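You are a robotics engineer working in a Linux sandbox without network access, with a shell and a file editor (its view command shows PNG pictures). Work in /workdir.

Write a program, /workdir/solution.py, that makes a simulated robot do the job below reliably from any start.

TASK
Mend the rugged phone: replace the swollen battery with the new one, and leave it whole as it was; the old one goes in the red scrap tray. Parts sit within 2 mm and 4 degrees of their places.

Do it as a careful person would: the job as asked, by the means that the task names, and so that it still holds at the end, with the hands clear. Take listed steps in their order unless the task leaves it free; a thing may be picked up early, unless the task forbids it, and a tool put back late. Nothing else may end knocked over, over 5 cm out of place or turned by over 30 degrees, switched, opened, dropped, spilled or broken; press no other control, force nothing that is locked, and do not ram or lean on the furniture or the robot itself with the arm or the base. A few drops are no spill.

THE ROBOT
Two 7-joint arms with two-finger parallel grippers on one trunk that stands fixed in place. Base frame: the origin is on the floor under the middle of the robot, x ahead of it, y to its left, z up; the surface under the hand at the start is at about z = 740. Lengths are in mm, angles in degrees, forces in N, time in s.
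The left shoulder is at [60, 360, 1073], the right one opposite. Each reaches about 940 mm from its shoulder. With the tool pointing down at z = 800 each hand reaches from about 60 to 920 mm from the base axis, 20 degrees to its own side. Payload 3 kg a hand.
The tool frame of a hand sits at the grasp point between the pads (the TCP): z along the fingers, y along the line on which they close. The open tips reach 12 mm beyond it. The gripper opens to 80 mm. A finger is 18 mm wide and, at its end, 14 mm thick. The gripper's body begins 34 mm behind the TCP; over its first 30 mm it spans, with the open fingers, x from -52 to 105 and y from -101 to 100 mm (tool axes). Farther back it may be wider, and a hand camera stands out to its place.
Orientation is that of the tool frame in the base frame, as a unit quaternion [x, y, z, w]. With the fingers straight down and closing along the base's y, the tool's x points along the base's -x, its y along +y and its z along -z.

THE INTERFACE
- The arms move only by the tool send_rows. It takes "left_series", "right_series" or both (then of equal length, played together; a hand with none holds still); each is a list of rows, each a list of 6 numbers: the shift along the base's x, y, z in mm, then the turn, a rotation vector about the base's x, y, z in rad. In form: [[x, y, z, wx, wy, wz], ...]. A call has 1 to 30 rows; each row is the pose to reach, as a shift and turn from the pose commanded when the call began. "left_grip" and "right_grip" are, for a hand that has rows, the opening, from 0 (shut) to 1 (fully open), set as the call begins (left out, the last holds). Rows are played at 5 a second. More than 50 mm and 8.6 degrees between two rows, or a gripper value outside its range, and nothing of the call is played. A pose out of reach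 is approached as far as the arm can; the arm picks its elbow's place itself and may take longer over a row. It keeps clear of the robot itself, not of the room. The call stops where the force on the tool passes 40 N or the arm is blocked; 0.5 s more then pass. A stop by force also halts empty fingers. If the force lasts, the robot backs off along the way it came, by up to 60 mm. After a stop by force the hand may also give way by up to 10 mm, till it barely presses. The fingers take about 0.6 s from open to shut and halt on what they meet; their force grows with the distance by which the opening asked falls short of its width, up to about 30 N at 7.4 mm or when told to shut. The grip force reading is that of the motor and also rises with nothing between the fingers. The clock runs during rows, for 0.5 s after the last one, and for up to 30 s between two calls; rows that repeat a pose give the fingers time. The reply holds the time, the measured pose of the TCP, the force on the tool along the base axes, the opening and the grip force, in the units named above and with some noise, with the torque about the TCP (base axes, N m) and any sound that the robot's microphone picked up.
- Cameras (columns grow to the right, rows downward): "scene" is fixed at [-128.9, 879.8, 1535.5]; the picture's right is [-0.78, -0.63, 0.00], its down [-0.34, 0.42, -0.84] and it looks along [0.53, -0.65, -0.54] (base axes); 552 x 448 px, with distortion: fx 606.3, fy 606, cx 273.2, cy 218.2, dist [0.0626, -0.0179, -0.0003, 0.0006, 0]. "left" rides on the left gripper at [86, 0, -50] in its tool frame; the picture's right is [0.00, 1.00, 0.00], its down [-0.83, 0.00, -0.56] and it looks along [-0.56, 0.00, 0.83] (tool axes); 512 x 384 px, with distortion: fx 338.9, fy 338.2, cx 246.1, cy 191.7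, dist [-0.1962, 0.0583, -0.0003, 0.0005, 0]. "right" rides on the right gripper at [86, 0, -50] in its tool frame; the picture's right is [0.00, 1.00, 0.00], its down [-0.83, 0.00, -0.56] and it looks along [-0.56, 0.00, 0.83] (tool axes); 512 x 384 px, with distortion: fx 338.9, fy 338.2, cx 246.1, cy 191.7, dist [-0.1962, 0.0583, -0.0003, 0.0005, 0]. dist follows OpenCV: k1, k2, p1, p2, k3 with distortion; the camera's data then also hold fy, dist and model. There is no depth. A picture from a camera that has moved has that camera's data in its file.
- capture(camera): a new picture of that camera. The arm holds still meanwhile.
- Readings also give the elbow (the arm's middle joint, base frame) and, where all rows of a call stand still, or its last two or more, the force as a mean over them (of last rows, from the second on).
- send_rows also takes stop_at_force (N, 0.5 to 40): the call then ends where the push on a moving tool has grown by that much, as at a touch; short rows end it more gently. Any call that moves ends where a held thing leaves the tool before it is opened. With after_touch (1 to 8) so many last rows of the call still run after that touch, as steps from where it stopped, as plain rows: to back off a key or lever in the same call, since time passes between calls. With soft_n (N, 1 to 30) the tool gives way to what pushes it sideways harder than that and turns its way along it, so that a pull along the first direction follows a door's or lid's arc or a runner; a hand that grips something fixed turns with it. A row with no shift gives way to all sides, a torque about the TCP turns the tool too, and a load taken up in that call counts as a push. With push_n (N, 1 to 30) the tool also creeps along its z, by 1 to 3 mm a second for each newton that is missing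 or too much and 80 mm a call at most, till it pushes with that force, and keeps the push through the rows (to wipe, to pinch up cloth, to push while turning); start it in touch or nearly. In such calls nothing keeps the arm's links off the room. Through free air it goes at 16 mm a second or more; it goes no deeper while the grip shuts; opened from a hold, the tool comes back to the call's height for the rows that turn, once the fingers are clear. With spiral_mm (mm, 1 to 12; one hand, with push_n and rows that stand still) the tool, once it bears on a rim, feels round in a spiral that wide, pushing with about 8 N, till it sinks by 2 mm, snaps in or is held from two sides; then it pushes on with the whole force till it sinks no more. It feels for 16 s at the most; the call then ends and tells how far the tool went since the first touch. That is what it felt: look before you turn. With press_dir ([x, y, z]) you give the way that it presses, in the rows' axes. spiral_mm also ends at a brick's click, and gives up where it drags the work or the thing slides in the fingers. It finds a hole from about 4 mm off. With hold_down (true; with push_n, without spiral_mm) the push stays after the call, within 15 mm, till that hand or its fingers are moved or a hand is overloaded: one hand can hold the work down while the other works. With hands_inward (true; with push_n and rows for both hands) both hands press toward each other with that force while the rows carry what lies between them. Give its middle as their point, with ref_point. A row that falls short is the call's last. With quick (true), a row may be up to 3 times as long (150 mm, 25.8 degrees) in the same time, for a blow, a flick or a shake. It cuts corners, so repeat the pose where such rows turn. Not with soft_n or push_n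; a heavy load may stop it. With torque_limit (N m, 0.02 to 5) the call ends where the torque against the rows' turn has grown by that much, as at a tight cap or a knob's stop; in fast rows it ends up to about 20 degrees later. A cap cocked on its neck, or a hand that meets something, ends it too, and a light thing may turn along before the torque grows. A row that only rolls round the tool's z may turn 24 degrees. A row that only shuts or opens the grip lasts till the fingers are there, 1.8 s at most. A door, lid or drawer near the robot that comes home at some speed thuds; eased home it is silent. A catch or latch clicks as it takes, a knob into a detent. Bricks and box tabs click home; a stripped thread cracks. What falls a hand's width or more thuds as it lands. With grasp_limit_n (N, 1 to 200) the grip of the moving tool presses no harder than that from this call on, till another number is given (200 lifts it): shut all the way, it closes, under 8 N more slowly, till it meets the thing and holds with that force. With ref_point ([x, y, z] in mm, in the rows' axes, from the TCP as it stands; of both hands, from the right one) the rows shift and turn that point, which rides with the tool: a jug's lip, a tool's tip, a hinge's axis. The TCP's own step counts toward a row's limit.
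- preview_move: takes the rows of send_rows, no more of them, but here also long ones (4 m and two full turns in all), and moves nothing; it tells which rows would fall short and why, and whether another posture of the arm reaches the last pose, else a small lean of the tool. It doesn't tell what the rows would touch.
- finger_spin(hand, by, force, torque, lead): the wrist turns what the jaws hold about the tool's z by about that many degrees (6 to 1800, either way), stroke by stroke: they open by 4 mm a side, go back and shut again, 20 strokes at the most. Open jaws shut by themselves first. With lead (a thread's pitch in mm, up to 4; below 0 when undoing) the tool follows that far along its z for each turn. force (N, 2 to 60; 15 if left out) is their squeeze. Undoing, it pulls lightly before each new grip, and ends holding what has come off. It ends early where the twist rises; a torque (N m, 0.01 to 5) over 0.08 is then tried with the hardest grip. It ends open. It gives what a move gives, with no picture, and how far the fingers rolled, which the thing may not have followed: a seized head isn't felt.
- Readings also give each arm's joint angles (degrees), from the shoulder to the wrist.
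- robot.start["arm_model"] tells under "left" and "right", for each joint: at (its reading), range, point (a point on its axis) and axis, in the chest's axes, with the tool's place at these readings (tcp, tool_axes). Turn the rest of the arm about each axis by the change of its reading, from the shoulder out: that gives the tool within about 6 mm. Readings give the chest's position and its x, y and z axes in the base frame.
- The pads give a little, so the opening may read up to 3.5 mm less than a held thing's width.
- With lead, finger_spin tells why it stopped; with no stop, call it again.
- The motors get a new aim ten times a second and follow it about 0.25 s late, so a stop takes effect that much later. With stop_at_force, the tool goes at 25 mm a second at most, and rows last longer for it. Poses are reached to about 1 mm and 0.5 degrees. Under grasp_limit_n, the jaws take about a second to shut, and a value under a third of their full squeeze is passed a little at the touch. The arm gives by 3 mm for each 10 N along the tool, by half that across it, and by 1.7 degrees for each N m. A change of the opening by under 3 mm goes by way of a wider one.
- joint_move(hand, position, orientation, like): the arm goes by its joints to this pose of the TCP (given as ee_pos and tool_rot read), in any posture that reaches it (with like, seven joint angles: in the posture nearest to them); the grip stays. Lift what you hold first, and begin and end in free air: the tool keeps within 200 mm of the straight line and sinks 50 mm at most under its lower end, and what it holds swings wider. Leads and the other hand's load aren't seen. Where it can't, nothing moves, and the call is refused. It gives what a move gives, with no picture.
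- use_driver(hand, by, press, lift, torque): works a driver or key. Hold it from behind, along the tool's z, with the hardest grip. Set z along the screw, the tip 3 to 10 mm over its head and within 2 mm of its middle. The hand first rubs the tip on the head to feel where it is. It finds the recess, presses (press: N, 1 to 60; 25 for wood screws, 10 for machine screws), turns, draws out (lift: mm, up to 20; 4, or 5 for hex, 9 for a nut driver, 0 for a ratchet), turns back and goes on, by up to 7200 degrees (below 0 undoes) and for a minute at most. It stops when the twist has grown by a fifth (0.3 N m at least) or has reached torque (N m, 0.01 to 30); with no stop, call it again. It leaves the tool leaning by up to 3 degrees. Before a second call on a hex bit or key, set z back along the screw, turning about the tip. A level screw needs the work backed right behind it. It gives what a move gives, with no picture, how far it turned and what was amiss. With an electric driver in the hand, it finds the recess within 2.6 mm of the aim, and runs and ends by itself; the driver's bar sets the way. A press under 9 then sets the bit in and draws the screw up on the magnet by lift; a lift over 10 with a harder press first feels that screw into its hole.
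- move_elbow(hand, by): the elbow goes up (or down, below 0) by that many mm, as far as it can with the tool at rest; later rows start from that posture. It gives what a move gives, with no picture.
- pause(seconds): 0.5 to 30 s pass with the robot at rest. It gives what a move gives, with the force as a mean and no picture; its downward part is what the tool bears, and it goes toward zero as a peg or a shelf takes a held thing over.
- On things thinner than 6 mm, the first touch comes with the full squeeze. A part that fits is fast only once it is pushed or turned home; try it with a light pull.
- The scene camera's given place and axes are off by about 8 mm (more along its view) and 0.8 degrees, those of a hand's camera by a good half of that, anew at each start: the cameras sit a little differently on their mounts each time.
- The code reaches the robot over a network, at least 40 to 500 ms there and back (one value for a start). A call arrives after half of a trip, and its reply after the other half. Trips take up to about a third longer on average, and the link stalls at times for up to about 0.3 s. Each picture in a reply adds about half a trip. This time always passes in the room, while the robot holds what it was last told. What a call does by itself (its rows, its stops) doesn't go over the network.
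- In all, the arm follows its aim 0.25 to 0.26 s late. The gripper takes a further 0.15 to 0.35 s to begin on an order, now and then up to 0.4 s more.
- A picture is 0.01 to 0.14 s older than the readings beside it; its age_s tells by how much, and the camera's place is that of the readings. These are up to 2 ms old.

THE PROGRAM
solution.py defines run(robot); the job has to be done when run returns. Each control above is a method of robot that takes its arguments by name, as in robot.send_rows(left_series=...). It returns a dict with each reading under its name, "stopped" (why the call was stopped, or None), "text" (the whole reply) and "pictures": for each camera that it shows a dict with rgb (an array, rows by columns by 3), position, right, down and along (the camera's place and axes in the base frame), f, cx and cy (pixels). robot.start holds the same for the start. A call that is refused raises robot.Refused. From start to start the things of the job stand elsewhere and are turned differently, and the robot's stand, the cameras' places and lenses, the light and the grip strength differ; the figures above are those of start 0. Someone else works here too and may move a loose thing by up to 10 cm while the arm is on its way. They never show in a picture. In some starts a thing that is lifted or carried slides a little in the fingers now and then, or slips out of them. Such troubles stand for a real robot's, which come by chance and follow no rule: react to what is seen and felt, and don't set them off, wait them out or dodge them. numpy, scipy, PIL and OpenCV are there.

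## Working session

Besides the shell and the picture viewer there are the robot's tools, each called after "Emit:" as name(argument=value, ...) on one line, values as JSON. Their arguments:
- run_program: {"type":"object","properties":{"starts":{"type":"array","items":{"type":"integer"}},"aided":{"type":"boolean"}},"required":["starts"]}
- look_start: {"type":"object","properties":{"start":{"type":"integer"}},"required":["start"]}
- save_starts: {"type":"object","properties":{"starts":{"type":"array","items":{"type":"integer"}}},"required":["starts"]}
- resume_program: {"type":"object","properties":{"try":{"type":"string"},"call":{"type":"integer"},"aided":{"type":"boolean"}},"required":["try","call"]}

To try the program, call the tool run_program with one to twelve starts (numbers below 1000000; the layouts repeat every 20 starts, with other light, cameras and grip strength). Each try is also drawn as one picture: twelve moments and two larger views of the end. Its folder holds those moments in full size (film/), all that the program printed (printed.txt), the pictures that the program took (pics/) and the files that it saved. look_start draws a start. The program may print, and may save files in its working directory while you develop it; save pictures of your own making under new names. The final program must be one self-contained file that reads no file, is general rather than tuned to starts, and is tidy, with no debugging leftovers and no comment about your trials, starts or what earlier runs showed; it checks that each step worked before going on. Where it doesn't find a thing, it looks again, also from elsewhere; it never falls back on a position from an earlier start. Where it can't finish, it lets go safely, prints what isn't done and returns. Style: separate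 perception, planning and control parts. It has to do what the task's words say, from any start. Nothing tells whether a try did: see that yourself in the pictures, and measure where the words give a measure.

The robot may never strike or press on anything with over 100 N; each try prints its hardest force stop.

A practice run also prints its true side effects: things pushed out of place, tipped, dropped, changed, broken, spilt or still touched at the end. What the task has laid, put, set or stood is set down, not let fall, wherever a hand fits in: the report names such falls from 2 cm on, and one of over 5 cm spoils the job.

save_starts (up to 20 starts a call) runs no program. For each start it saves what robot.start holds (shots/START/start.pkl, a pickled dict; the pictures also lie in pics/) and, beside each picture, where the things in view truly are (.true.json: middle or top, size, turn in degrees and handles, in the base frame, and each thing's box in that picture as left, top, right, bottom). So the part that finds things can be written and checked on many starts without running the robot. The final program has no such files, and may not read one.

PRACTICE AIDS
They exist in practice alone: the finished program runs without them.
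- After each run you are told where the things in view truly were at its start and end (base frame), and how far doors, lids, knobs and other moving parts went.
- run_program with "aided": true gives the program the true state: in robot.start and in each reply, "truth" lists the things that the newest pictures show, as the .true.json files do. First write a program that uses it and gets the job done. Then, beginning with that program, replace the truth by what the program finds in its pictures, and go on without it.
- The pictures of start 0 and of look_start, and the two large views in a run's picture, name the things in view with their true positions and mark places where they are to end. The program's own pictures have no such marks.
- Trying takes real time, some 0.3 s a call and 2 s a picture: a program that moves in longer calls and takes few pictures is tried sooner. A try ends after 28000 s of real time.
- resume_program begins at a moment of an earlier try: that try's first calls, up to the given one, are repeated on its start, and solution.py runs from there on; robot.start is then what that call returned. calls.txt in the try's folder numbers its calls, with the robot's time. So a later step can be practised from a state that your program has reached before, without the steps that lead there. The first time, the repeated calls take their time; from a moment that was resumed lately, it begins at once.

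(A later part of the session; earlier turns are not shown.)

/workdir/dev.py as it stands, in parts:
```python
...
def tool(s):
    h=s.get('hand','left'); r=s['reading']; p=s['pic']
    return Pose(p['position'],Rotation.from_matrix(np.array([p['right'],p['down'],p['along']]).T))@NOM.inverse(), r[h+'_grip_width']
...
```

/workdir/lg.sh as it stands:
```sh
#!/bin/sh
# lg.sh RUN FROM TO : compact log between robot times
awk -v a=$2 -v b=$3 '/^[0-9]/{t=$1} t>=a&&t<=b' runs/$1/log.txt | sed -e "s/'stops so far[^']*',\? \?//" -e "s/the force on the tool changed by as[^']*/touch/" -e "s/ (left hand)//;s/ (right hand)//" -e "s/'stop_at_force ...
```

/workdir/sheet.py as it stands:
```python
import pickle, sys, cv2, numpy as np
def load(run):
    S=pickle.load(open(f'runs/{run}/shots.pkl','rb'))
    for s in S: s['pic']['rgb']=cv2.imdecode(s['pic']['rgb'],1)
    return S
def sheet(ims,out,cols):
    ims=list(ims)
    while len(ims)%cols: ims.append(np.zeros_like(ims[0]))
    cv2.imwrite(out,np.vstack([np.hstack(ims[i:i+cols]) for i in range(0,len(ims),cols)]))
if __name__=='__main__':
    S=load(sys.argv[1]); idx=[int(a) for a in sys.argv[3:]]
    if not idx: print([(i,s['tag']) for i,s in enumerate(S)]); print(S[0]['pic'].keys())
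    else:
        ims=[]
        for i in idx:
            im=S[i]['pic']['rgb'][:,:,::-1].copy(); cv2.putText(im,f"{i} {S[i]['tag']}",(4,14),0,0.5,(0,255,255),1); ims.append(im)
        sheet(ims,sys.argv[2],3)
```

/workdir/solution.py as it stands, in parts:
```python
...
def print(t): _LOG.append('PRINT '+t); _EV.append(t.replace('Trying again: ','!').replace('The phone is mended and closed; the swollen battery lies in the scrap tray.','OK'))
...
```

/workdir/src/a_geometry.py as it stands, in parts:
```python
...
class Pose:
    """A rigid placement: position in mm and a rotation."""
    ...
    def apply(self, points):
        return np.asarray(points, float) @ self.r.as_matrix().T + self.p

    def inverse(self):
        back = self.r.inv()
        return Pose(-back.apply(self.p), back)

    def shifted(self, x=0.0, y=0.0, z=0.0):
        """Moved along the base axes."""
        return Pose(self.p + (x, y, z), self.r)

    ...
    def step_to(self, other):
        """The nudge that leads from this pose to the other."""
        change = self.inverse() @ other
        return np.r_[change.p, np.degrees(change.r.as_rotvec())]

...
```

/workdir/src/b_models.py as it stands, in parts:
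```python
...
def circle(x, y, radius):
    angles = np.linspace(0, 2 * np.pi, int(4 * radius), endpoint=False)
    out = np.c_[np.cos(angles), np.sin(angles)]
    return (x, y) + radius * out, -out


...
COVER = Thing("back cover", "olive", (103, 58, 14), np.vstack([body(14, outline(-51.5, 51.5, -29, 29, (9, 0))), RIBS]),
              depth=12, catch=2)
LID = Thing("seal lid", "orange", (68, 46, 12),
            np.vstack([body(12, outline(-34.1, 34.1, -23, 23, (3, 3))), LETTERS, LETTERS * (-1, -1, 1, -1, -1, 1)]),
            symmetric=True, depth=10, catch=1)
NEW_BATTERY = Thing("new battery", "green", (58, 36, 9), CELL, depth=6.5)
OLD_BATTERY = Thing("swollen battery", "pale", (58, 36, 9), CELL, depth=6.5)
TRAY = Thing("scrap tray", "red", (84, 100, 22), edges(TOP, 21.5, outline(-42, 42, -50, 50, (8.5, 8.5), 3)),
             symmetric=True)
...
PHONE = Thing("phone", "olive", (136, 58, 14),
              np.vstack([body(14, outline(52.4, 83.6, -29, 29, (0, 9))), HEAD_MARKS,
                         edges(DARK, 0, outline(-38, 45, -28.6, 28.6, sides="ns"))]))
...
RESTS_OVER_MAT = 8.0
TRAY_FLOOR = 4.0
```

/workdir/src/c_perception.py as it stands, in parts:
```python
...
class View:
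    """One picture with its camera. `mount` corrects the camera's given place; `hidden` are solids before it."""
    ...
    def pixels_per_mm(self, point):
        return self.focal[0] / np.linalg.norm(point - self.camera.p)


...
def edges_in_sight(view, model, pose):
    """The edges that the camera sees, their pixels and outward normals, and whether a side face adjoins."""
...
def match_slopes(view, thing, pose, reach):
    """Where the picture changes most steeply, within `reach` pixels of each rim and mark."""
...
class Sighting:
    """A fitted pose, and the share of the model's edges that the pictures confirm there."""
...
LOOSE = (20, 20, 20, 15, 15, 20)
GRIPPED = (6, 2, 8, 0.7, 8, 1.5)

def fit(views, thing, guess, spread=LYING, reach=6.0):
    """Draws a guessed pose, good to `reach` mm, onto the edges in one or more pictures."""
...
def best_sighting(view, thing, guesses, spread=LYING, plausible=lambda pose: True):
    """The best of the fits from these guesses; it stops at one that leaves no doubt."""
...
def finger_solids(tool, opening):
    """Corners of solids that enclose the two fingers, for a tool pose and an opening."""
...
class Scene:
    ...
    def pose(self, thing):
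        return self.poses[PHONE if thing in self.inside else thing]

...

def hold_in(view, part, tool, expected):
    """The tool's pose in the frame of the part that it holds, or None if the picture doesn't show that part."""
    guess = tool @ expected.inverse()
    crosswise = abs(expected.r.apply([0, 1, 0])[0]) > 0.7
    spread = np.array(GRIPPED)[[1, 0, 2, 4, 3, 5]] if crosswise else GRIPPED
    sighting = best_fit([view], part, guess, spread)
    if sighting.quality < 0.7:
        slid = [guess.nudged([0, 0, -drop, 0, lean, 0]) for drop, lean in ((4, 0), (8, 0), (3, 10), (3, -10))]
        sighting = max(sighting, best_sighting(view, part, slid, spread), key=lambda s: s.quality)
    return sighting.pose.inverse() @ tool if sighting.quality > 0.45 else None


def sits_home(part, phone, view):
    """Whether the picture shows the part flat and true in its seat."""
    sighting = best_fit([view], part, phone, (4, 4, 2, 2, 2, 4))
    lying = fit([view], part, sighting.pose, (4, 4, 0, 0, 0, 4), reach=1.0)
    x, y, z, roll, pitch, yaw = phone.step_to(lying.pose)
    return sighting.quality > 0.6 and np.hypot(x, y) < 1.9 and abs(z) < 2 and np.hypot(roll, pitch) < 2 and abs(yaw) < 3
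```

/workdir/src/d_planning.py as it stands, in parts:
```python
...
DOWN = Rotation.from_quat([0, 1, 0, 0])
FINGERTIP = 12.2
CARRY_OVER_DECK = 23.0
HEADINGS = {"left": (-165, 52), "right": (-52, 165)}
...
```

View /workdir/my/s1.png

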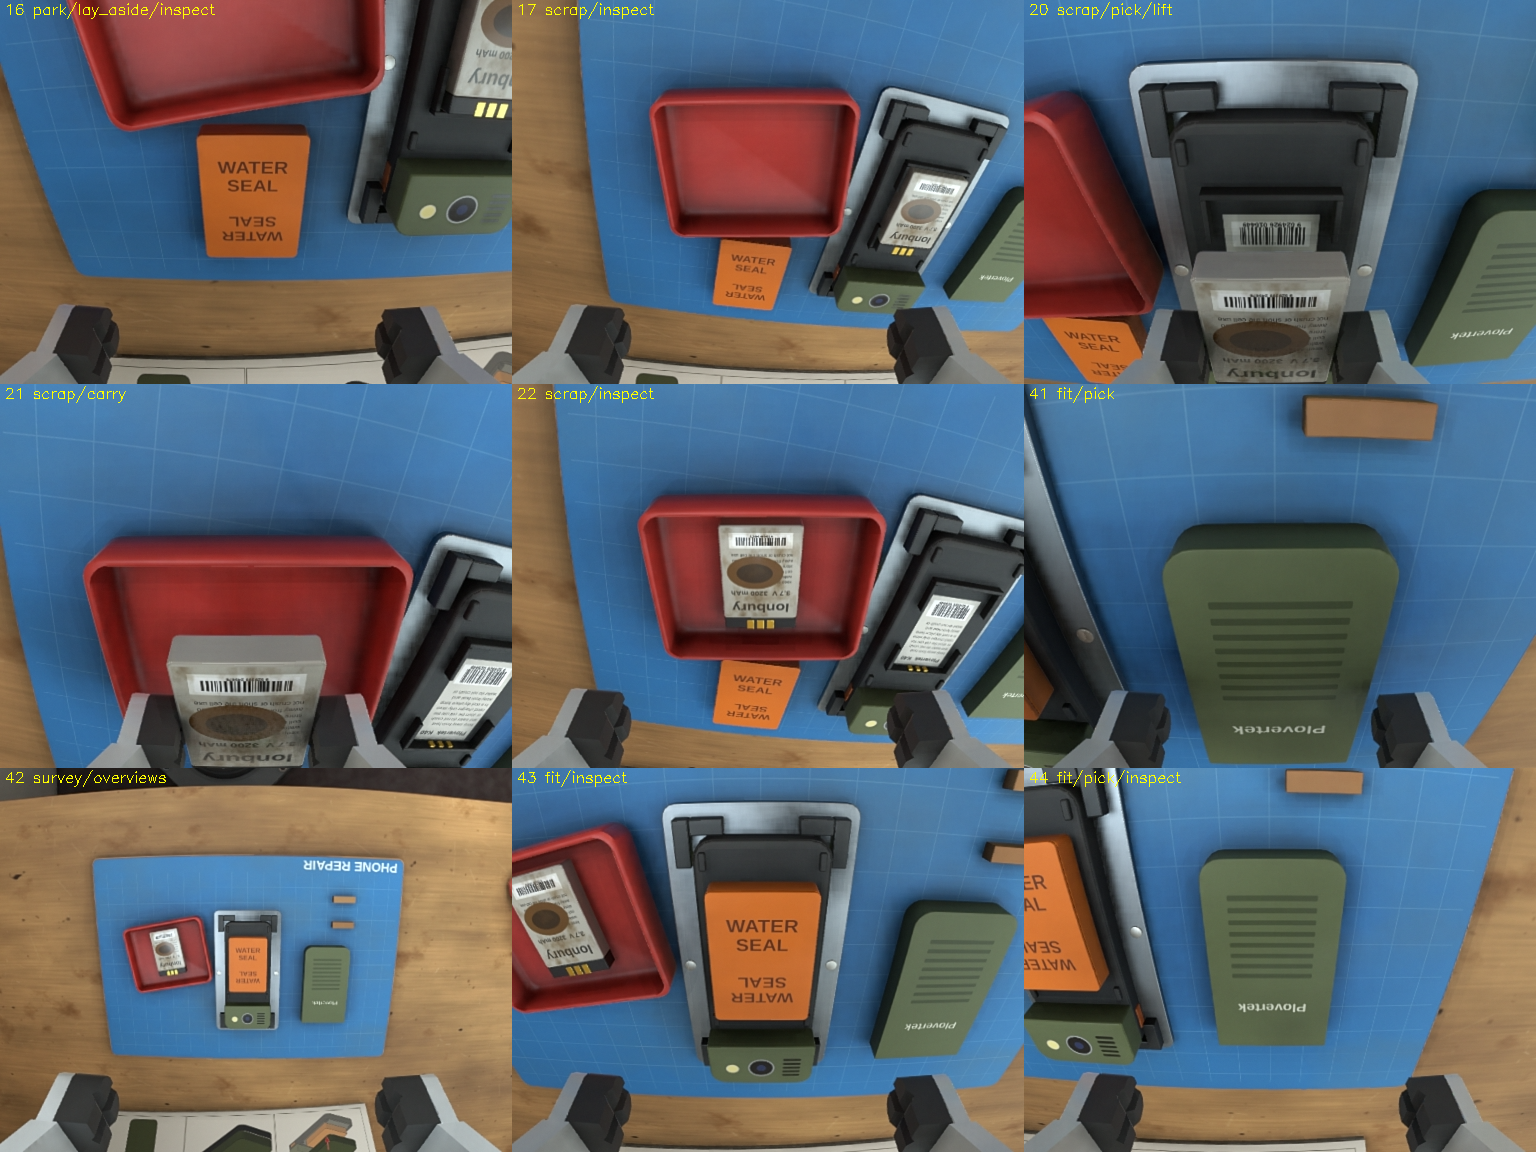

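```bash
cd /workdir && ./lg.sh 019_start43 112 175 150| grep -v "inspect  d="; python sheet.py 019_start43 my/s1.png 25 26 27 28 29 30
```

```text
   #22   examine swollen battery [449.8 -158.7 751.8] yaw 0.4 tilt 0.0 q=1.00
STEP ('fit', 'new battery')
   #23   examine phone [517.0 -23.9 762.8] yaw 0.3 tilt 0.0 q=0.99
   #24   examine new battery [452.8 95.8 755.8] yaw 0.3 tilt 0.0 q=1.00
   grip new battery [0.0 0.0 14.7] head 0 open 44 clear 5.1
118.3 fit/pick  d=[4.1 -2.3 -52.4] -> [452.8 96.2 790.0] [-0.1 0.0 0.1] F[0.0 0.0 -0.2] w=43.9 c=0 
   #25   examine new battery [452.8 95.5 755.8] yaw 0.3 tilt 0.0 q=0.99
120.2 fit/pick {saf: 4} d=[0.0 -0.5 -19.5] -> [453.5 95.2 770.2] [0.5 0.1 0.6] F[0.3 0.2 0.3] w=43.9 c=0 
122.2 fit/pick  d=[0.0 0.0 0.0] -> [453.5 95.3 770.2] [0.5 -0.0 0.6] F[-0.1 -0.4 0.0] w=35.1 c=0 
123.8 fit/pick/lift  d=[0.0 0.0 30.1] -> [453.8 94.7 800.7] [0.5 -0.0 0.5] F[0.3 0.4 -0.3] w=35.1 c=0 
   #26   hold new battery change [0.5 0.3 0.1 -0.1 -0.2 0.2] part [453.8 95.3 786.5] yaw 0.7 tilt 0.4 q=0.73
130.5 fit/carry {saf: 4} d=[63.4 -118.9 -0.6] -> [516.8 -23.9 800.1] [0.2 -0.0 0.2] F[0.2 -0.6 -0.7] w=35.1 c=0 
   #27   hold new battery change [9.4 -0.1 0.0 -0.1 0.9 -0.3] part [525.9 -23.5 785.8] yaw 0.1 tilt 0.7 q=0.77
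137.1 fit/lay_aside/carry {saf: 4} d=[80.8 89.6 -0.2] -> [598.3 65.4 799.8] [-0.1 -0.7 0.2] F[-0.1 0.8 0.3] w=34.9 c=0 
   #28   hold new battery change [7.1 0.3 -4.5 -0.1 3.4 -0.5] part [614.7 65.9 781.4] yaw -0.4 tilt 3.4 q=0.71
140.3 fit/lay_aside/lower {saf: 2} d=[0.0 0.0 -38.4] -> [598.4 66.3 766.7] [-0.1 -0.7 0.1] F[0.6 0.6 0.6] w=34.9 c=0 ['stopped in row 10: touch']
142.1 fit/lay_aside/release  d=[0.0 0.0 0.0] -> [597.3 66.1 766.7] [-0.1 -0.7 0.1] F[0.3 -0.2 -0.0] w=43.9 c=0 
143.3 fit/lay_aside/release  d=[-0.3 0.0 25.0] -> [597.9 64.8 791.3] [-0.1 -0.7 0.1] F[0.5 -0.6 0.5] w=43.9 c=0 
   #29   examine new battery [597.0 66.1 747.8] yaw 0.4 tilt 0.0 q=0.97
STEP ('fit', 'new battery')
   #30   examine phone [517.3 -24.0 762.8] yaw 0.3 tilt 0.0 q=0.98
   #31   examine new battery [596.9 66.2 747.8] yaw 0.4 tilt 0.0 q=0.99
   grip new battery [0.0 0.0 14.7] head 0 open 44 clear 2.5
150.9 fit/pick  d=[3.9 -0.5 -57.1] -> [596.7 65.6 780.6] [-0.1 0.0 0.2] F[-0.3 -0.5 -0.3] w=43.9 c=0 
   #32   examine new battery [597.0 66.1 747.8] yaw 0.5 tilt 0.0 q=1.00
152.8 fit/pick {saf: 4} d=[0.2 0.4 -18.1] -> [597.8 65.9 762.7] [0.5 -0.0 0.2] F[-0.6 -0.3 -0.3] w=43.9 c=0 
154.8 fit/pick  d=[0.0 0.0 0.0] -> [597.8 66.1 762.8] [0.5 -0.0 0.2] F[0.1 -0.2 -0.0] w=35.3 c=0 
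156.6 fit/pick/lift  d=[0.0 0.0 38.0] -> [596.3 66.5 799.6] [0.5 -0.0 0.2] F[0.3 0.1 0.2] w=35.3 c=0 
   #33   hold new battery change [0.7 0.3 -0.1 -0.1 -0.4 0.2] part [596.2 66.9 784.9] yaw 0.4 tilt 0.5 q=0.83
162.7 fit/carry {saf: 4} d=[-78.7 -90.8 1.2] -> [517.7 -24.9 802.9] [0.0 0.3 0.2] F[-0.1 -0.6 0.6] w=35.3 c=0 
   #34   hold new battery change [-0.4 0.1 0.2 -0.1 0.2 -0.1] part [517.3 -24.5 787.9] yaw 0.3 tilt 0.3 q=0.75
164.8 fit/insert  d=[0.2 0.5 -14.3] -> [519.3 -23.6 787.7] [-0.1 0.5 0.2] F[0.1 0.2 0.1] w=35.3 c=0 
   #35   hold new battery change [-0.5 -0.1 0.3 -0.1 0.2 0.0] part [518.3 -23.6 773.3] yaw 0.3 tilt 0.5 q=0.82
166.7 fit/insert {saf: 3} d=[-0.7 -0.5 -3.4] -> [518.4 -24.7 784.3] [0.6 -0.1 0.2] F[-0.2 0.1 -0.1] w=35.3 c=0 
167.9 fit/insert {saf: 3} d=[-0.1 0.3 -1.5] -> [517.5 -24.6 783.2] [-0.0 -0.1 0.2] F[0.4 1.0 -0.2] w=35.3 c=0 
169.6 fit/insert/lower_into {saf: 2} d=[0.0 0.0 -9.9] -> [517.2 -24.2 777.7] [-0.0 -0.1 0.2] F[-0.4 0.5 1.1] w=35.3 c=0 ['stopped in row 6: touch']
172.0 fit/press_home {'push_n': 5, 'soft_n': 1} d=[0.0 0.0 0.0] -> [518.0 -24.1 777.7] [0.3 -0.0 0.2] F[0.0 0.2 3.9] w=35.3 c=0 
173.4 fit/press_home {'push_n': 2, 'soft_n': 1} d=[0.0 0.0 0.0] -> [518.0 -24.0 777.8] [0.1 -0.0 0.2] F[0.1 -0.0 2.2] w=35.3 c=0 
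175.0 fit/release  d=[0.0 0.0 0.0] -> [518.0 -24.0 777.8] [0.1 -0.0 0.2] F[0.2 -0.3 0.0] w=44.5 c=0 
```

View /workdir/my/s1.png

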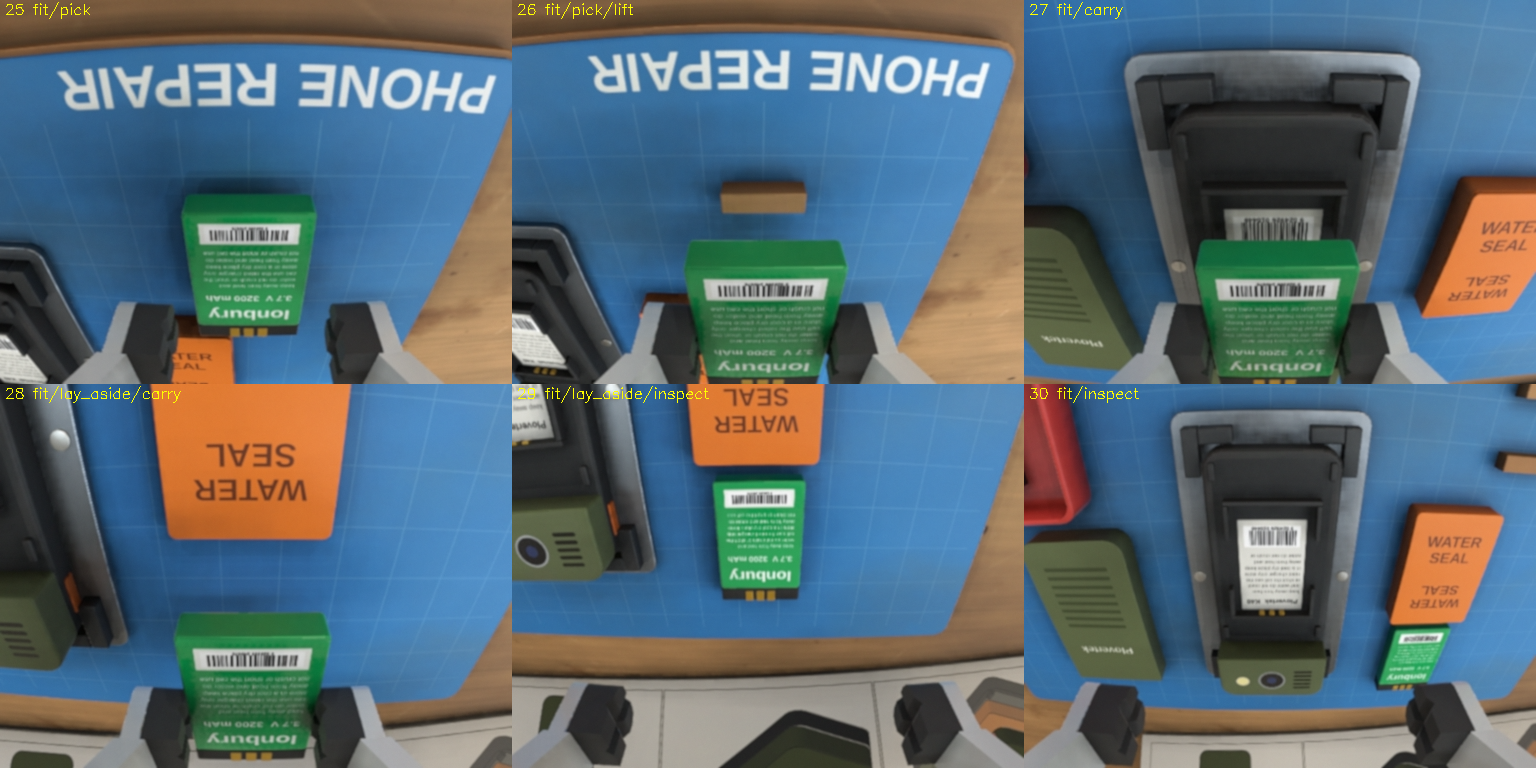

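```bash
cd /workdir && ./lg.sh 019_start50 95 190 170| grep -v "inspect  d="; python sheet.py 019_start50 my/s1.png 20 21 22 23 24 25 26 27 28
```

```text
95.2 scrap/pick/lift  d=[0.0 0.0 23.0] -> [516.6 76.7 804.1] [0.0 0.5 0.0] F[0.7 0.5 -0.9] w=35.3 c=0 
   #20   hold swollen battery change [0.5 1.0 -0.0 -0.1 -0.3 -0.1] part [517.2 77.9 787.7] yaw -0.1 tilt 0.1 q=0.75
101.0 scrap/carry {saf: 4} d=[-66.3 -136.3 -0.8] -> [468.3 -22.5 801.7] [-0.2 -0.1 0.1] F[-0.4 -0.1 0.4] w=0.0 c=0 ['stopped in row 10: the held thing left the tool; the 
PRINT Trying again: the swollen battery is not in the fingers.
102.5 put_down_safely  d=[0.0 0.0 58.2] -> [467.8 -21.4 860.2] [-0.2 -0.1 0.1] F[-0.5 -0.6 0.1] w=0.0 c=0 
104.7 survey/overviews  d=[13.3 93.5 238.8] -> [481.6 74.1 1096.4] [-0.0 20.0 -0.1] F[0.6 0.5 -0.2] w=79.8 c=0 
   #21   survey phone [516.4 75.8 763.9] yaw -0.1 tilt 0.0; scrap tray [450.8 -59.1 748.9] yaw -0.1 tilt 0.0; back cover [546.1 173.8 752.9] yaw 0.0 tilt 0.0; seal lid [5
STEP ('scrap', 'swollen battery')
   #22   examine scrap tray [450.9 -59.1 748.9] yaw -0.3 tilt 0.0 q=0.85
   #23   examine swollen battery [475.6 1.8 755.2] yaw 159.9 tilt 8.2 q=0.54
   grip swollen battery [0.0 0.0 14.7] head 180 open 44 clear 2.8
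122.4 scrap/pick  d=[1.7 1.9 -53.0] -> [470.7 1.7 787.6] [0.5 -8.0 -20.4] F[-0.1 0.1 -0.7] w=44.0 c=0 
   #24   examine swollen battery [487.4 74.2 768.1] yaw -177.6 tilt 5.7 q=0.67
   #25   examine swollen battery [474.2 0.6 764.1] yaw -19.2 tilt 24.9 q=0.71
   #26   examine swollen battery [479.8 -1.3 758.8] yaw -20.1 tilt 30.2 q=0.82
   grip swollen battery [9.0 -3.0 14.3] head 2 open 44 clear 2.4
134.1 scrap/pick  d=[19.2 -0.5 -61.8] -> [489.8 4.7 791.9] [-14.4 -4.6 -20.8] F[0.4 0.1 0.3] w=43.8 c=0 
   #27   examine swollen battery [473.7 0.4 765.1] yaw -20.0 tilt 33.8 q=0.92
   #28   examine swollen battery [474.7 0.0 763.7] yaw -20.2 tilt 34.7 q=0.93
   grip swollen battery [1.4 -3.3 14.1] head 3 open 44 clear 2.0
139.0 scrap/pick  d=[4.3 11.1 -60.9] -> [474.2 13.5 795.6] [-15.9 -6.5 -21.4] F[0.4 0.0 -0.1] w=44.1 c=0 
   #29   examine swollen battery [473.8 0.5 765.3] yaw -20.3 tilt 34.4 q=0.96
141.0 scrap/pick {saf: 4} d=[-0.2 -5.6 -16.6] -> [474.2 6.1 778.0] [-15.8 -5.9 -20.9] F[-0.3 0.0 0.0] w=44.1 c=0 
143.0 scrap/pick  d=[0.0 0.0 0.0] -> [474.5 6.6 778.7] [-15.9 -6.1 -20.9] F[0.1 0.1 0.6] w=35.7 c=0 
144.8 scrap/pick/lift  d=[0.0 0.0 37.1] -> [477.1 7.5 816.0] [-15.7 -6.1 -21.0] F[-0.8 -0.9 -0.8] w=35.7 c=0 
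   #30   hold swollen battery change [1.5 -0.7 -0.1 -0.1 -0.3 1.0] part [478.0 2.5 803.7] yaw -19.1 tilt 34.5 q=0.56
150.0 scrap/carry {saf: 4} d=[-26.3 -68.2 -2.3] -> [447.7 -61.4 814.0] [16.0 6.7 -0.6] F[-1.0 -0.5 0.0] w=35.7 c=0 
   #31   hold swollen battery change [6.5 0.5 -1.1 0.0 -1.4 -0.3] part [454.5 -58.1 799.1] yaw -2.8 tilt 1.3 q=0.53
154.7 scrap/lower {saf: 2} d=[0.0 0.0 -51.6] -> [448.1 -61.2 774.4] [16.0 6.6 -0.1] F[0.1 0.5 0.2] w=35.7 c=0 ['stopped in row 12: touch']
156.6 scrap/release  d=[0.0 0.0 0.0] -> [448.3 -61.5 775.4] [15.8 6.6 -0.1] F[0.3 -0.1 2.0] w=43.6 c=0 
157.8 scrap/release  d=[2.8 -6.8 23.9] -> [452.0 -68.2 797.7] [16.0 6.6 -0.1] F[-0.3 0.1 -0.1] w=43.4 c=0 
   #32   examine swollen battery [445.5 -41.4 752.9] yaw 13.7 tilt 0.0 q=0.94
   #33   examine swollen battery [445.6 -41.4 752.9] yaw 13.7 tilt 0.0 q=0.94
STEP ('fit', 'new battery')
   #34   examine phone [516.5 77.0 763.9] yaw -0.1 tilt 0.0 q=0.97
   #35   examine new battery [452.2 196.2 756.9] yaw -0.1 tilt 0.0 q=1.00
   grip new battery [0.0 0.0 14.7] head 0 open 44 clear 6.3
168.1 fit/pick  d=[1.5 -0.1 -50.6] -> [449.4 197.9 790.1] [0.1 0.1 0.3] F[0.6 0.0 0.1] w=43.5 c=0 
   #36   examine new battery [452.9 196.2 756.9] yaw -0.2 tilt 0.0 q=1.00
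170.0 fit/pick {saf: 4} d=[2.5 -1.2 -18.5] -> [453.8 195.7 775.0] [0.1 0.1 -0.1] F[-0.2 -0.2 1.0] w=43.5 c=0 
171.1 fit/pick {saf: 4} d=[-0.6 0.3 -3.4] -> [454.0 196.9 771.0] [-0.1 -0.3 -0.5] F[-0.3 -0.6 -0.2] w=43.5 c=0 
173.1 fit/pick  d=[0.0 0.0 0.0] -> [453.8 197.1 771.2] [-0.1 -0.3 -0.5] F[0.1 0.4 0.1] w=35.3 c=0 
174.8 fit/pick/lift  d=[0.0 0.0 30.0] -> [454.3 196.3 801.7] [-0.1 -0.3 -0.5] F[0.1 -0.6 -0.7] w=35.3 c=0 
   #37   hold new battery change [0.1 0.8 0.2 0.2 0.4 -0.4] part [453.5 197.3 787.6] yaw -0.9 tilt 0.2 q=0.78
181.6 fit/carry {saf: 4} d=[63.1 -120.1 -0.9] -> [516.5 75.7 799.5] [-0.0 -0.3 0.6] F[0.5 -0.2 -0.2] w=35.3 c=0 
   #38   hold new battery change [0.1 0.1 -0.1 0.1 -0.1 -0.0] part [515.4 76.9 785.2] yaw 0.1 tilt 0.3 q=0.85
183.5 fit/insert  d=[0.8 0.4 -10.6] -> [517.5 76.3 790.1] [-0.6 -0.5 0.0] F[0.5 -1.7 0.1] w=35.3 c=0 
   #39   hold new battery change [-0.4 -0.0 0.2 0.1 0.2 0.1] part [516.3 76.9 775.9] yaw -0.4 tilt 0.2 q=0.85
185.7 fit/insert {saf: 3} d=[0.1 -0.1 -5.4] -> [517.5 76.2 784.5] [-0.6 -0.5 0.5] F[0.1 0.1 -0.6] w=35.3 c=0 
186.7 fit/insert {saf: 3} d=[0.1 -0.0 -1.3] -> [518.5 75.4 782.6] [-0.2 -0.6 0.5] F[0.2 -0.3 -0.3] w=35.3 c=0 
187.8 fit/insert/lower_into {saf: 2} d=[0.0 0.0 -8.9] -> [518.5 75.4 782.4] [-0.2 -0.6 0.5] F[-0.3 0.1 -0.8] w=35.3 c=0 ['stopped in row 2: touch']
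   #40   hold new battery change [-0.0 0.0 0.0 0.1 0.0 0.0] part [517.5 76.5 768.6] yaw 0.2 tilt 0.3 q=0.85
```

View /workdir/my/s1.png

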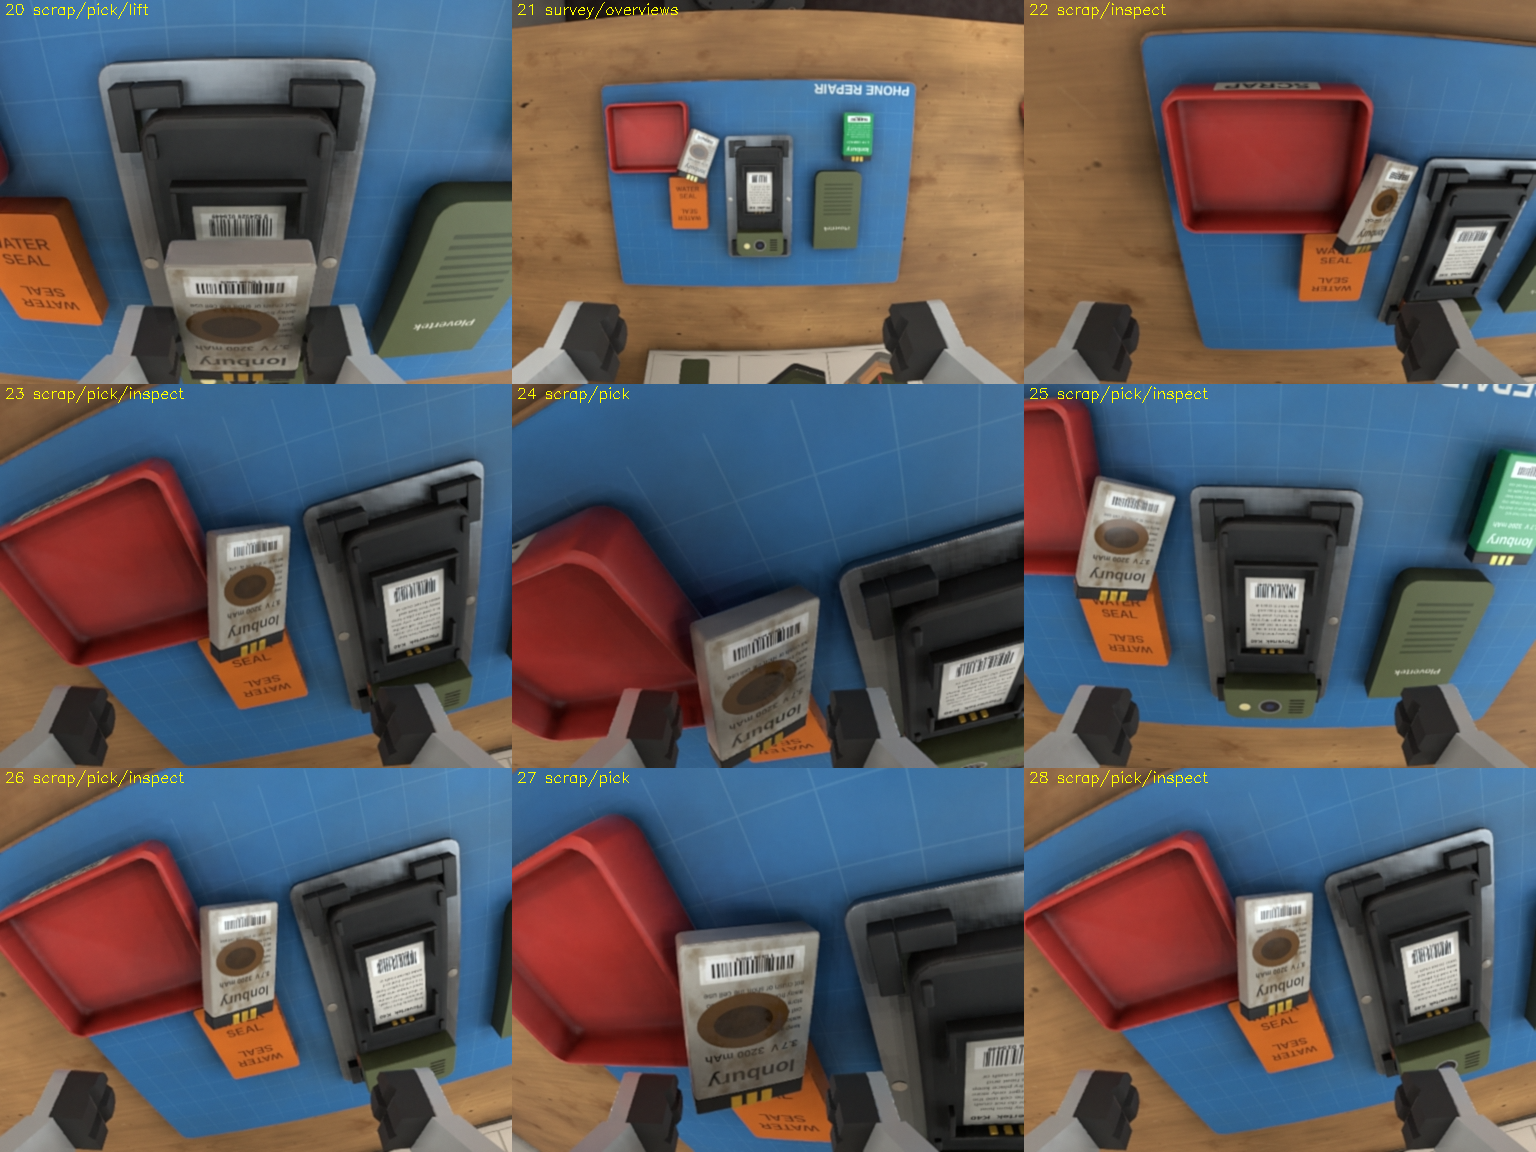

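```bash
cd /workdir && cat > off.py <<'E'
"""offline access to the shots of dev runs"""
import re, glob, pickle, sys, time, cv2, numpy as np
for f in 'a_geometry b_models c_perception d_planning'.split(): exec(open(f'/workdir/src/{f}.py').read())
from sheet import load, sheet
BY={t.name:t for t in (COVER,LID,OLD_BATTERY,NEW_BATTERY,TRAY,PHONE)}
def nums(s): return np.array([float(x) for x in s.split()])
def tool_of(s): return Pose(s['tool'][0],Rotation.from_quat(s['tool'][1]))
def view_of(s): return View(s['pic'],s['mount'],[] if s['holding'] else finger_solids(tool_of(s),s['opening']))
def holds(run):
    """(index, shot, part, hold expected from the pick)"""
    S=load(run); out=[]; first=True
    for l in open(f'runs/{run}/log.txt'):
        if l.startswith('   PIC'): i=int(l.split()[1])
        if l.startswith('   grip'): first=True
        m=re.match(r'   hold (.*) change \[(.*?)\] part \[(.*?)\] yaw (\S+) tilt (\S+)',l)
        if m:
            part=BY[m[1]]; ch=nums(m[2]); t=tool_of(S[i])
            if first:
                r=t.r*DOWN.inv(); p=nums(m[3])-r.apply(ch[:3]); exp=Pose(p,r).inverse()@t; first=False
            out.append((i,S[i],part,exp))
    return out
def draw(view,thing,pose,im=None,col=(255,0,255),k=1):
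    if im is None: im=cv2.resize((view.rgb[:,:,::-1]*255).astype(np.uint8),None,fx=k,fy=k,interpolation=cv2.INTER_CUBIC)
    seen,px,n,_=edges_in_sight(view,thing.edges,pose)
    for p in px: cv2.circle(im,tuple(np.round((p+.5)*k-.5).astype(int)),1,col,-1)
    return im
E
cat > h1.py <<'E'
from off import *
runs=sorted(r[5:] for r in glob.glob('runs/01[89]_*'))
for run in runs:
    line={}
    for i,s,part,exp in holds(run):
        v=view_of(s); t=tool_of(s); g=t@exp.inverse()
        f=fit([v],part,g,(2,2,2,0,0,1),reach=2.0); d=g.step_to(f.pose)
        line.setdefault(part.name[:4],[]).append(f'{f.quality:.2f}')
    print(run[4:],' | '.join(k+' '+' '.join(x[1:] if x[0]=='0' else '1' for x in v) for k,v in line.items()))
E
python h1.py
```

```text
start40 back .87 .90 .85 .88 .86 .83 .86 | seal .90 .90 .89 .89 .89 | swol .83 .85 | new  .96 .98 .98
start41 back .90 .88 .82 .72 .74 | seal .80 .82 .85 .94 .84 | swol .72 .74 | new  .87 .91 .88
start42 back .35 .34 .34 .89 .88 .84 | seal .90 .86 .85 .91 .88 .87 .85 | swol .76 .81 | new  .82 .90 .89
start43 back .75 .84 .83 .87 .84 | seal .84 .84 .85 .84 .84 .85 .83 .83 | swol .73 .81 | new  .67 .72 .30 .79 .75 .81
start44 back .95 .41 .91 .91 .92 | seal .94 .90 .93 .93 .90 | swol .74 .42 | new  .87 .99 1
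start45 back .87 .82 .82 .89 .89 | seal .89 .91 .88 .85 .86 | swol .76 .79 | new  .85 .80 .87
start46 back .77 .78 .80 .76 .80 | seal .92 .90 .80 .80 .87 .86 .84 | swol .61 .67 | new  .64 .75 .78
start47 back .83 .81 .84 .76 .73 | seal .82 .84 .81 .81 .79 .78 .84 | swol .72 .78 | new  .83 .80 .80 .82 .83
start48 back .77 .80 .81 .79 .83 | seal .93 .94 .92 .91 .87 | swol .82 .86 | new  .93 .89 .96
start49 back .86 .85 .89 .90 .90 .84 .91 | seal .85 .84 .88 .96 .96 | swol .76 .88 | new  .95 .86 .93 .94 .92
start50 back .90 .83 .78 .80 .80 .78 .80 | seal .84 .84 .87 .86 .87 .91 .95 | swol .74 .22 .28 | new  .88 .92 .93 .94 .97
```

```bash
cd /workdir && cat > h2.py <<'E'
from off import *
def agree_im(v,part,pose,k=2):
    im=cv2.resize((v.rgb[:,:,::-1]*255).astype(np.uint8),None,fx=k,fy=k,interpolation=cv2.INTER_CUBIC)
    span=max(0.4*v.pixels_per_mm(pose.p),1.0); m=match_slopes(v,part,pose,2*span)
    for p,n,o,f in zip(m.pixels,m.normals,m.offsets,m.found):
        c=(0,255,0) if f and abs(o)<span else (0,255,255) if f else (0,0,255)
        cv2.circle(im,tuple(np.round((p+.5)*k-.5).astype(int)),2,c,-1)
    return im
if __name__=='__main__':
  ims=[]
  for run,idx in (('019_start43',27),('019_start46',20),('019_start46',26),('019_start47',46),('019_start47',37),('019_start41',20)):
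    for i,s,part,exp in holds(run):
        if i==idx:
            v=view_of(s); g=tool_of(s)@exp.inverse(); f=fit([v],part,g,(2,2,2,0,0,1),reach=2.0)
            ims.append(agree_im(v,part,f.pose)[300:,240:780])
  sheet(ims,'my/s1.png',3)
E
python h2.py
```

```text
(no output)
```

View /workdir/my/s1.png

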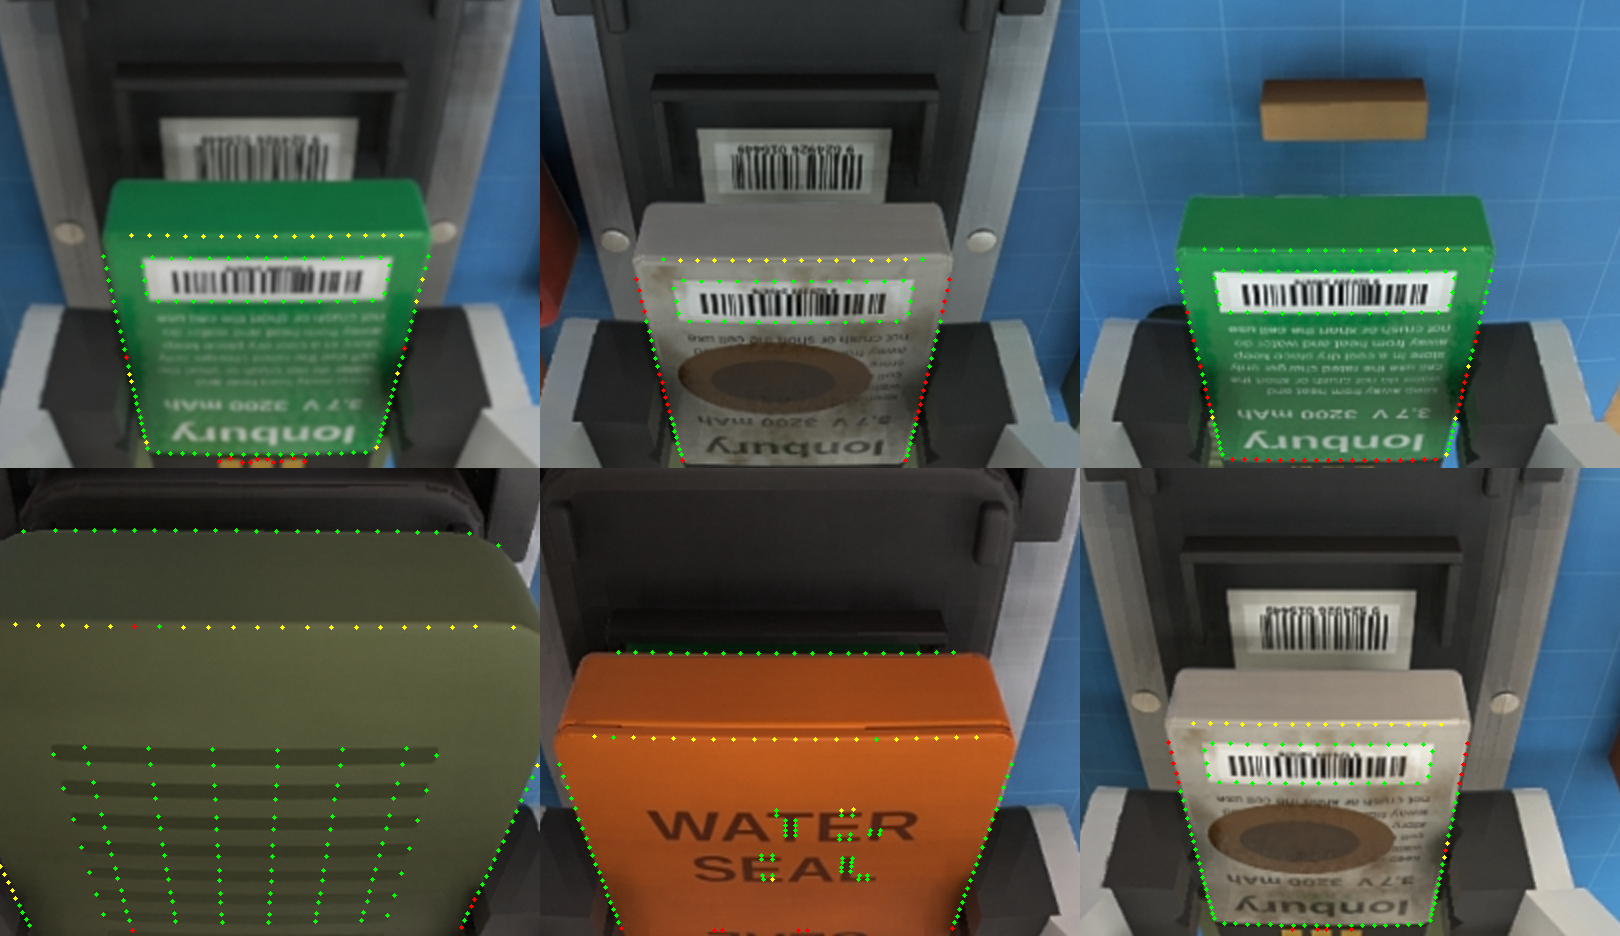

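```bash
cd /workdir && python - <<'E'
p='src/c_perception.py'; s=open(p).read()
a=s.index('def hold_in('); b=s.index('def sits_home(')
s=s[:a]+'''def hold_in(view, part, tool, expected):
    """The tool's pose in the frame of the part that it holds, or None if the picture doesn't show that part.

    A part mostly sits as before or has slid along the fingers; that it has swung takes better evidence."""
    guess, best = tool @ expected.inverse(), Sighting(Pose(), 0.0)
    for slide in (0, 2.5, 5, 7.5, -2.5, -5):
        if best.quality < 0.85:
            square = fit([view], part, guess.shifted(*tool.r.apply([0, 0, slide])), SQUARE, reach=2.0)
            best = square if square.quality > best.quality + 0.03 else best
    if best.quality < 0.75:
        axis = abs(np.round(expected.r.apply([0, 1, 0])))
        swung = [tool @ Pose((0, 0, FINGERTIP / 2), Rotation.from_euler("y", lean, degrees=True))
                 @ Pose((0, 0, slide - FINGERTIP / 2)) @ expected.inverse()
                 for slide in (0, 4) for lean in (0, 8, -8, 18, -18)]
        other = best_sighting(view, part, swung, np.r_[6 - 4 * axis, 0.7 + 7 * axis])
        best = other if other.quality > max(best.quality + 0.15, 0.65) else best
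    return best.pose.inverse() @ tool if best.quality > 0.45 else None


'''+s[b:]
s=s.replace('GRIPPED = (6, 2, 8, 0.7, 8, 1.5)','SQUARE = (2, 2, 2, 0, 0, 1)')
open(p,'w').write(s)
p='src/d_planning.py'; s=open(p).read()
s=s.replace('FINGERTIP = 12.2\n','')
open(p,'w').write(s)
p='src/b_models.py'; s=open(p).read()
s=s.replace('TRAY_FLOOR = 4.0\n','TRAY_FLOOR = 4.0\nFINGERTIP = 12.2\n')
open(p,'w').write(s)
E
cat > h1.py <<'E'
from off import *
runs=sorted(r[5:] for r in glob.glob(sys.argv[1] if len(sys.argv)>1 else 'runs/01[89]_*'))
t0=time.time();n=0
for run in runs:
    line={}
    for i,s,part,exp in holds(run):
        v=view_of(s); t=tool_of(s); g=t@exp.inverse()
        h=hold_in(v,part,t,exp); n+=1
        if h is None: x='None'
        else:
            d=g.step_to(t@h.inverse()); x=f'{d[0]:.1f}/{d[2]:.1f}'+(f'/P{d[4]:.0f}' if abs(d[4])>.1 else '')
        line.setdefault(part.name[:4],[]).append(x)
    print(run[9:],' | '.join(k+' '+' '.join(v) for k,v in line.items()))
print((time.time()-t0)/n)
E
python h1.py
```

```text
40 back -0.1/0.7 -0.0/0.6 -0.1/1.0 -0.1/1.0 -0.1/1.0 -0.2/1.1 -0.2/1.1 | seal 0.1/0.1 0.1/0.0 0.6/1.1 0.6/1.1 0.3/1.1 | swol 0.5/-0.2 0.5/-0.2 | new  0.3/0.1 0.1/0.2 0.0/0.3
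41 back -0.0/0.2 0.1/0.2 0.3/0.4 0.5/0.7/P-1 0.5/0.7/P-1 | seal 0.3/-0.1 0.2/-0.1 0.3/0.1 0.4/0.1 0.1/0.2 | swol 0.9/-0.0 0.9/-0.0 | new  0.6/1.0 0.6/1.0 0.4/1.1
42 back 0.1/-2.9 0.1/-2.9 0.3/-3.1 -0.4/0.1 -0.7/0.3 -0.6/0.3 | seal 0.1/0.2 -0.1/0.2 0.0/0.4 -0.3/0.4 -0.3/0.5 -0.3/0.5 0.2/0.4 | swol 0.3/0.1 0.1/0.2 | new  -0.1/0.3 -0.2/0.4 -0.3/0.5
43 back -0.8/0.7 -0.4/0.4 -0.3/0.6 -0.6/0.8 -0.6/0.8 | seal -0.0/-0.2 -0.2/-0.1 0.4/0.7 0.2/0.8 0.3/0.7 -0.1/0.6 -0.2/0.5 -0.4/0.5 | swol 0.1/0.3 0.2/0.3 | new  0.1/0.3 -0.1/0.4 -0.9/-3.2 0.1/0.2 -0.0/0.3 -0.1/0.4
44 back 0.2/0.4 0.2/-3.1 -0.1/1.1 -0.1/1.2 -0.1/1.2 | seal -0.3/-0.2 -0.3/-0.2 0.1/0.4 0.0/0.5 -0.1/0.6 | swol 0.5/0.5 0.2/-4.1 | new  0.8/-0.1 0.4/0.2 0.4/0.2
45 back -0.1/1.1 0.3/0.9 -0.0/0.1 -0.4/0.4 -0.4/0.4 | seal 0.1/-0.2 0.0/-0.1 -0.5/0.8 -0.4/0.8 -0.8/1.0 | swol 0.5/0.8 0.5/0.7 | new  -0.8/-0.1 -1.0/0.1 -1.1/0.2
46 back -0.5/0.6 -0.4/0.5 -0.3/-0.1 -0.5/0.1 -0.5/0.1 | seal 0.5/0.3 0.6/0.3 -0.1/0.9 0.0/0.9 -0.3/0.9 -0.3/0.9 0.3/0.8 | swol 0.2/0.3 0.4/0.1 | new  5.1/0.7/P7 0.8/0.3/P-1 0.2/0.2
47 back 0.0/0.4 0.2/0.3 -0.7/-0.1 -0.7/-0.1 -0.4/0.2/P-1 | seal 0.1/-0.5 0.3/-0.4 0.3/-0.1 0.2/-0.1 0.2/-0.1 0.2/-0.1 0.8/-0.3 | swol 0.7/-0.1 0.6/-0.1 | new  0.7/-0.5 0.7/-0.5 0.4/-0.3 0.4/-0.3 0.3/-0.3
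48 back -1.1/0.4 -0.7/-0.0 -0.0/0.7 -0.3/0.9 -0.3/0.9 | seal 1.3/-0.3 1.2/-0.3 0.2/-0.3 0.3/-0.3 -0.1/-0.2 | swol 0.4/-0.0 0.4/-0.1 | new  0.5/-0.2 0.3/-0.0 0.3/-0.1
49 back -0.4/0.7 -0.3/0.7 -0.4/1.2 -0.6/1.2 -0.6/1.3 -0.5/1.2 -0.6/1.3 | seal 0.4/0.9 0.4/1.0 0.2/0.5 0.0/0.4 -0.0/0.5 | swol 0.4/0.1 0.4/0.0 | new  -0.5/0.6 -0.7/0.7 -0.7/0.8 -0.7/0.8 -0.7/0.8
50 back -0.2/0.7 0.1/0.5 -0.2/0.7 -0.6/1.0 -0.5/0.9 -0.3/0.8 -0.4/0.8 | seal 0.4/-0.2 0.4/-0.2 -0.2/1.0 -0.2/1.1 -0.1/-0.2 -0.3/-0.2 -0.4/-0.2 | swol 0.1/0.3 None None | new  0.2/0.1 0.0/0.2 -0.2/0.4 -0.2/0.4 -0.1/0.4
0.38667553941202903
```

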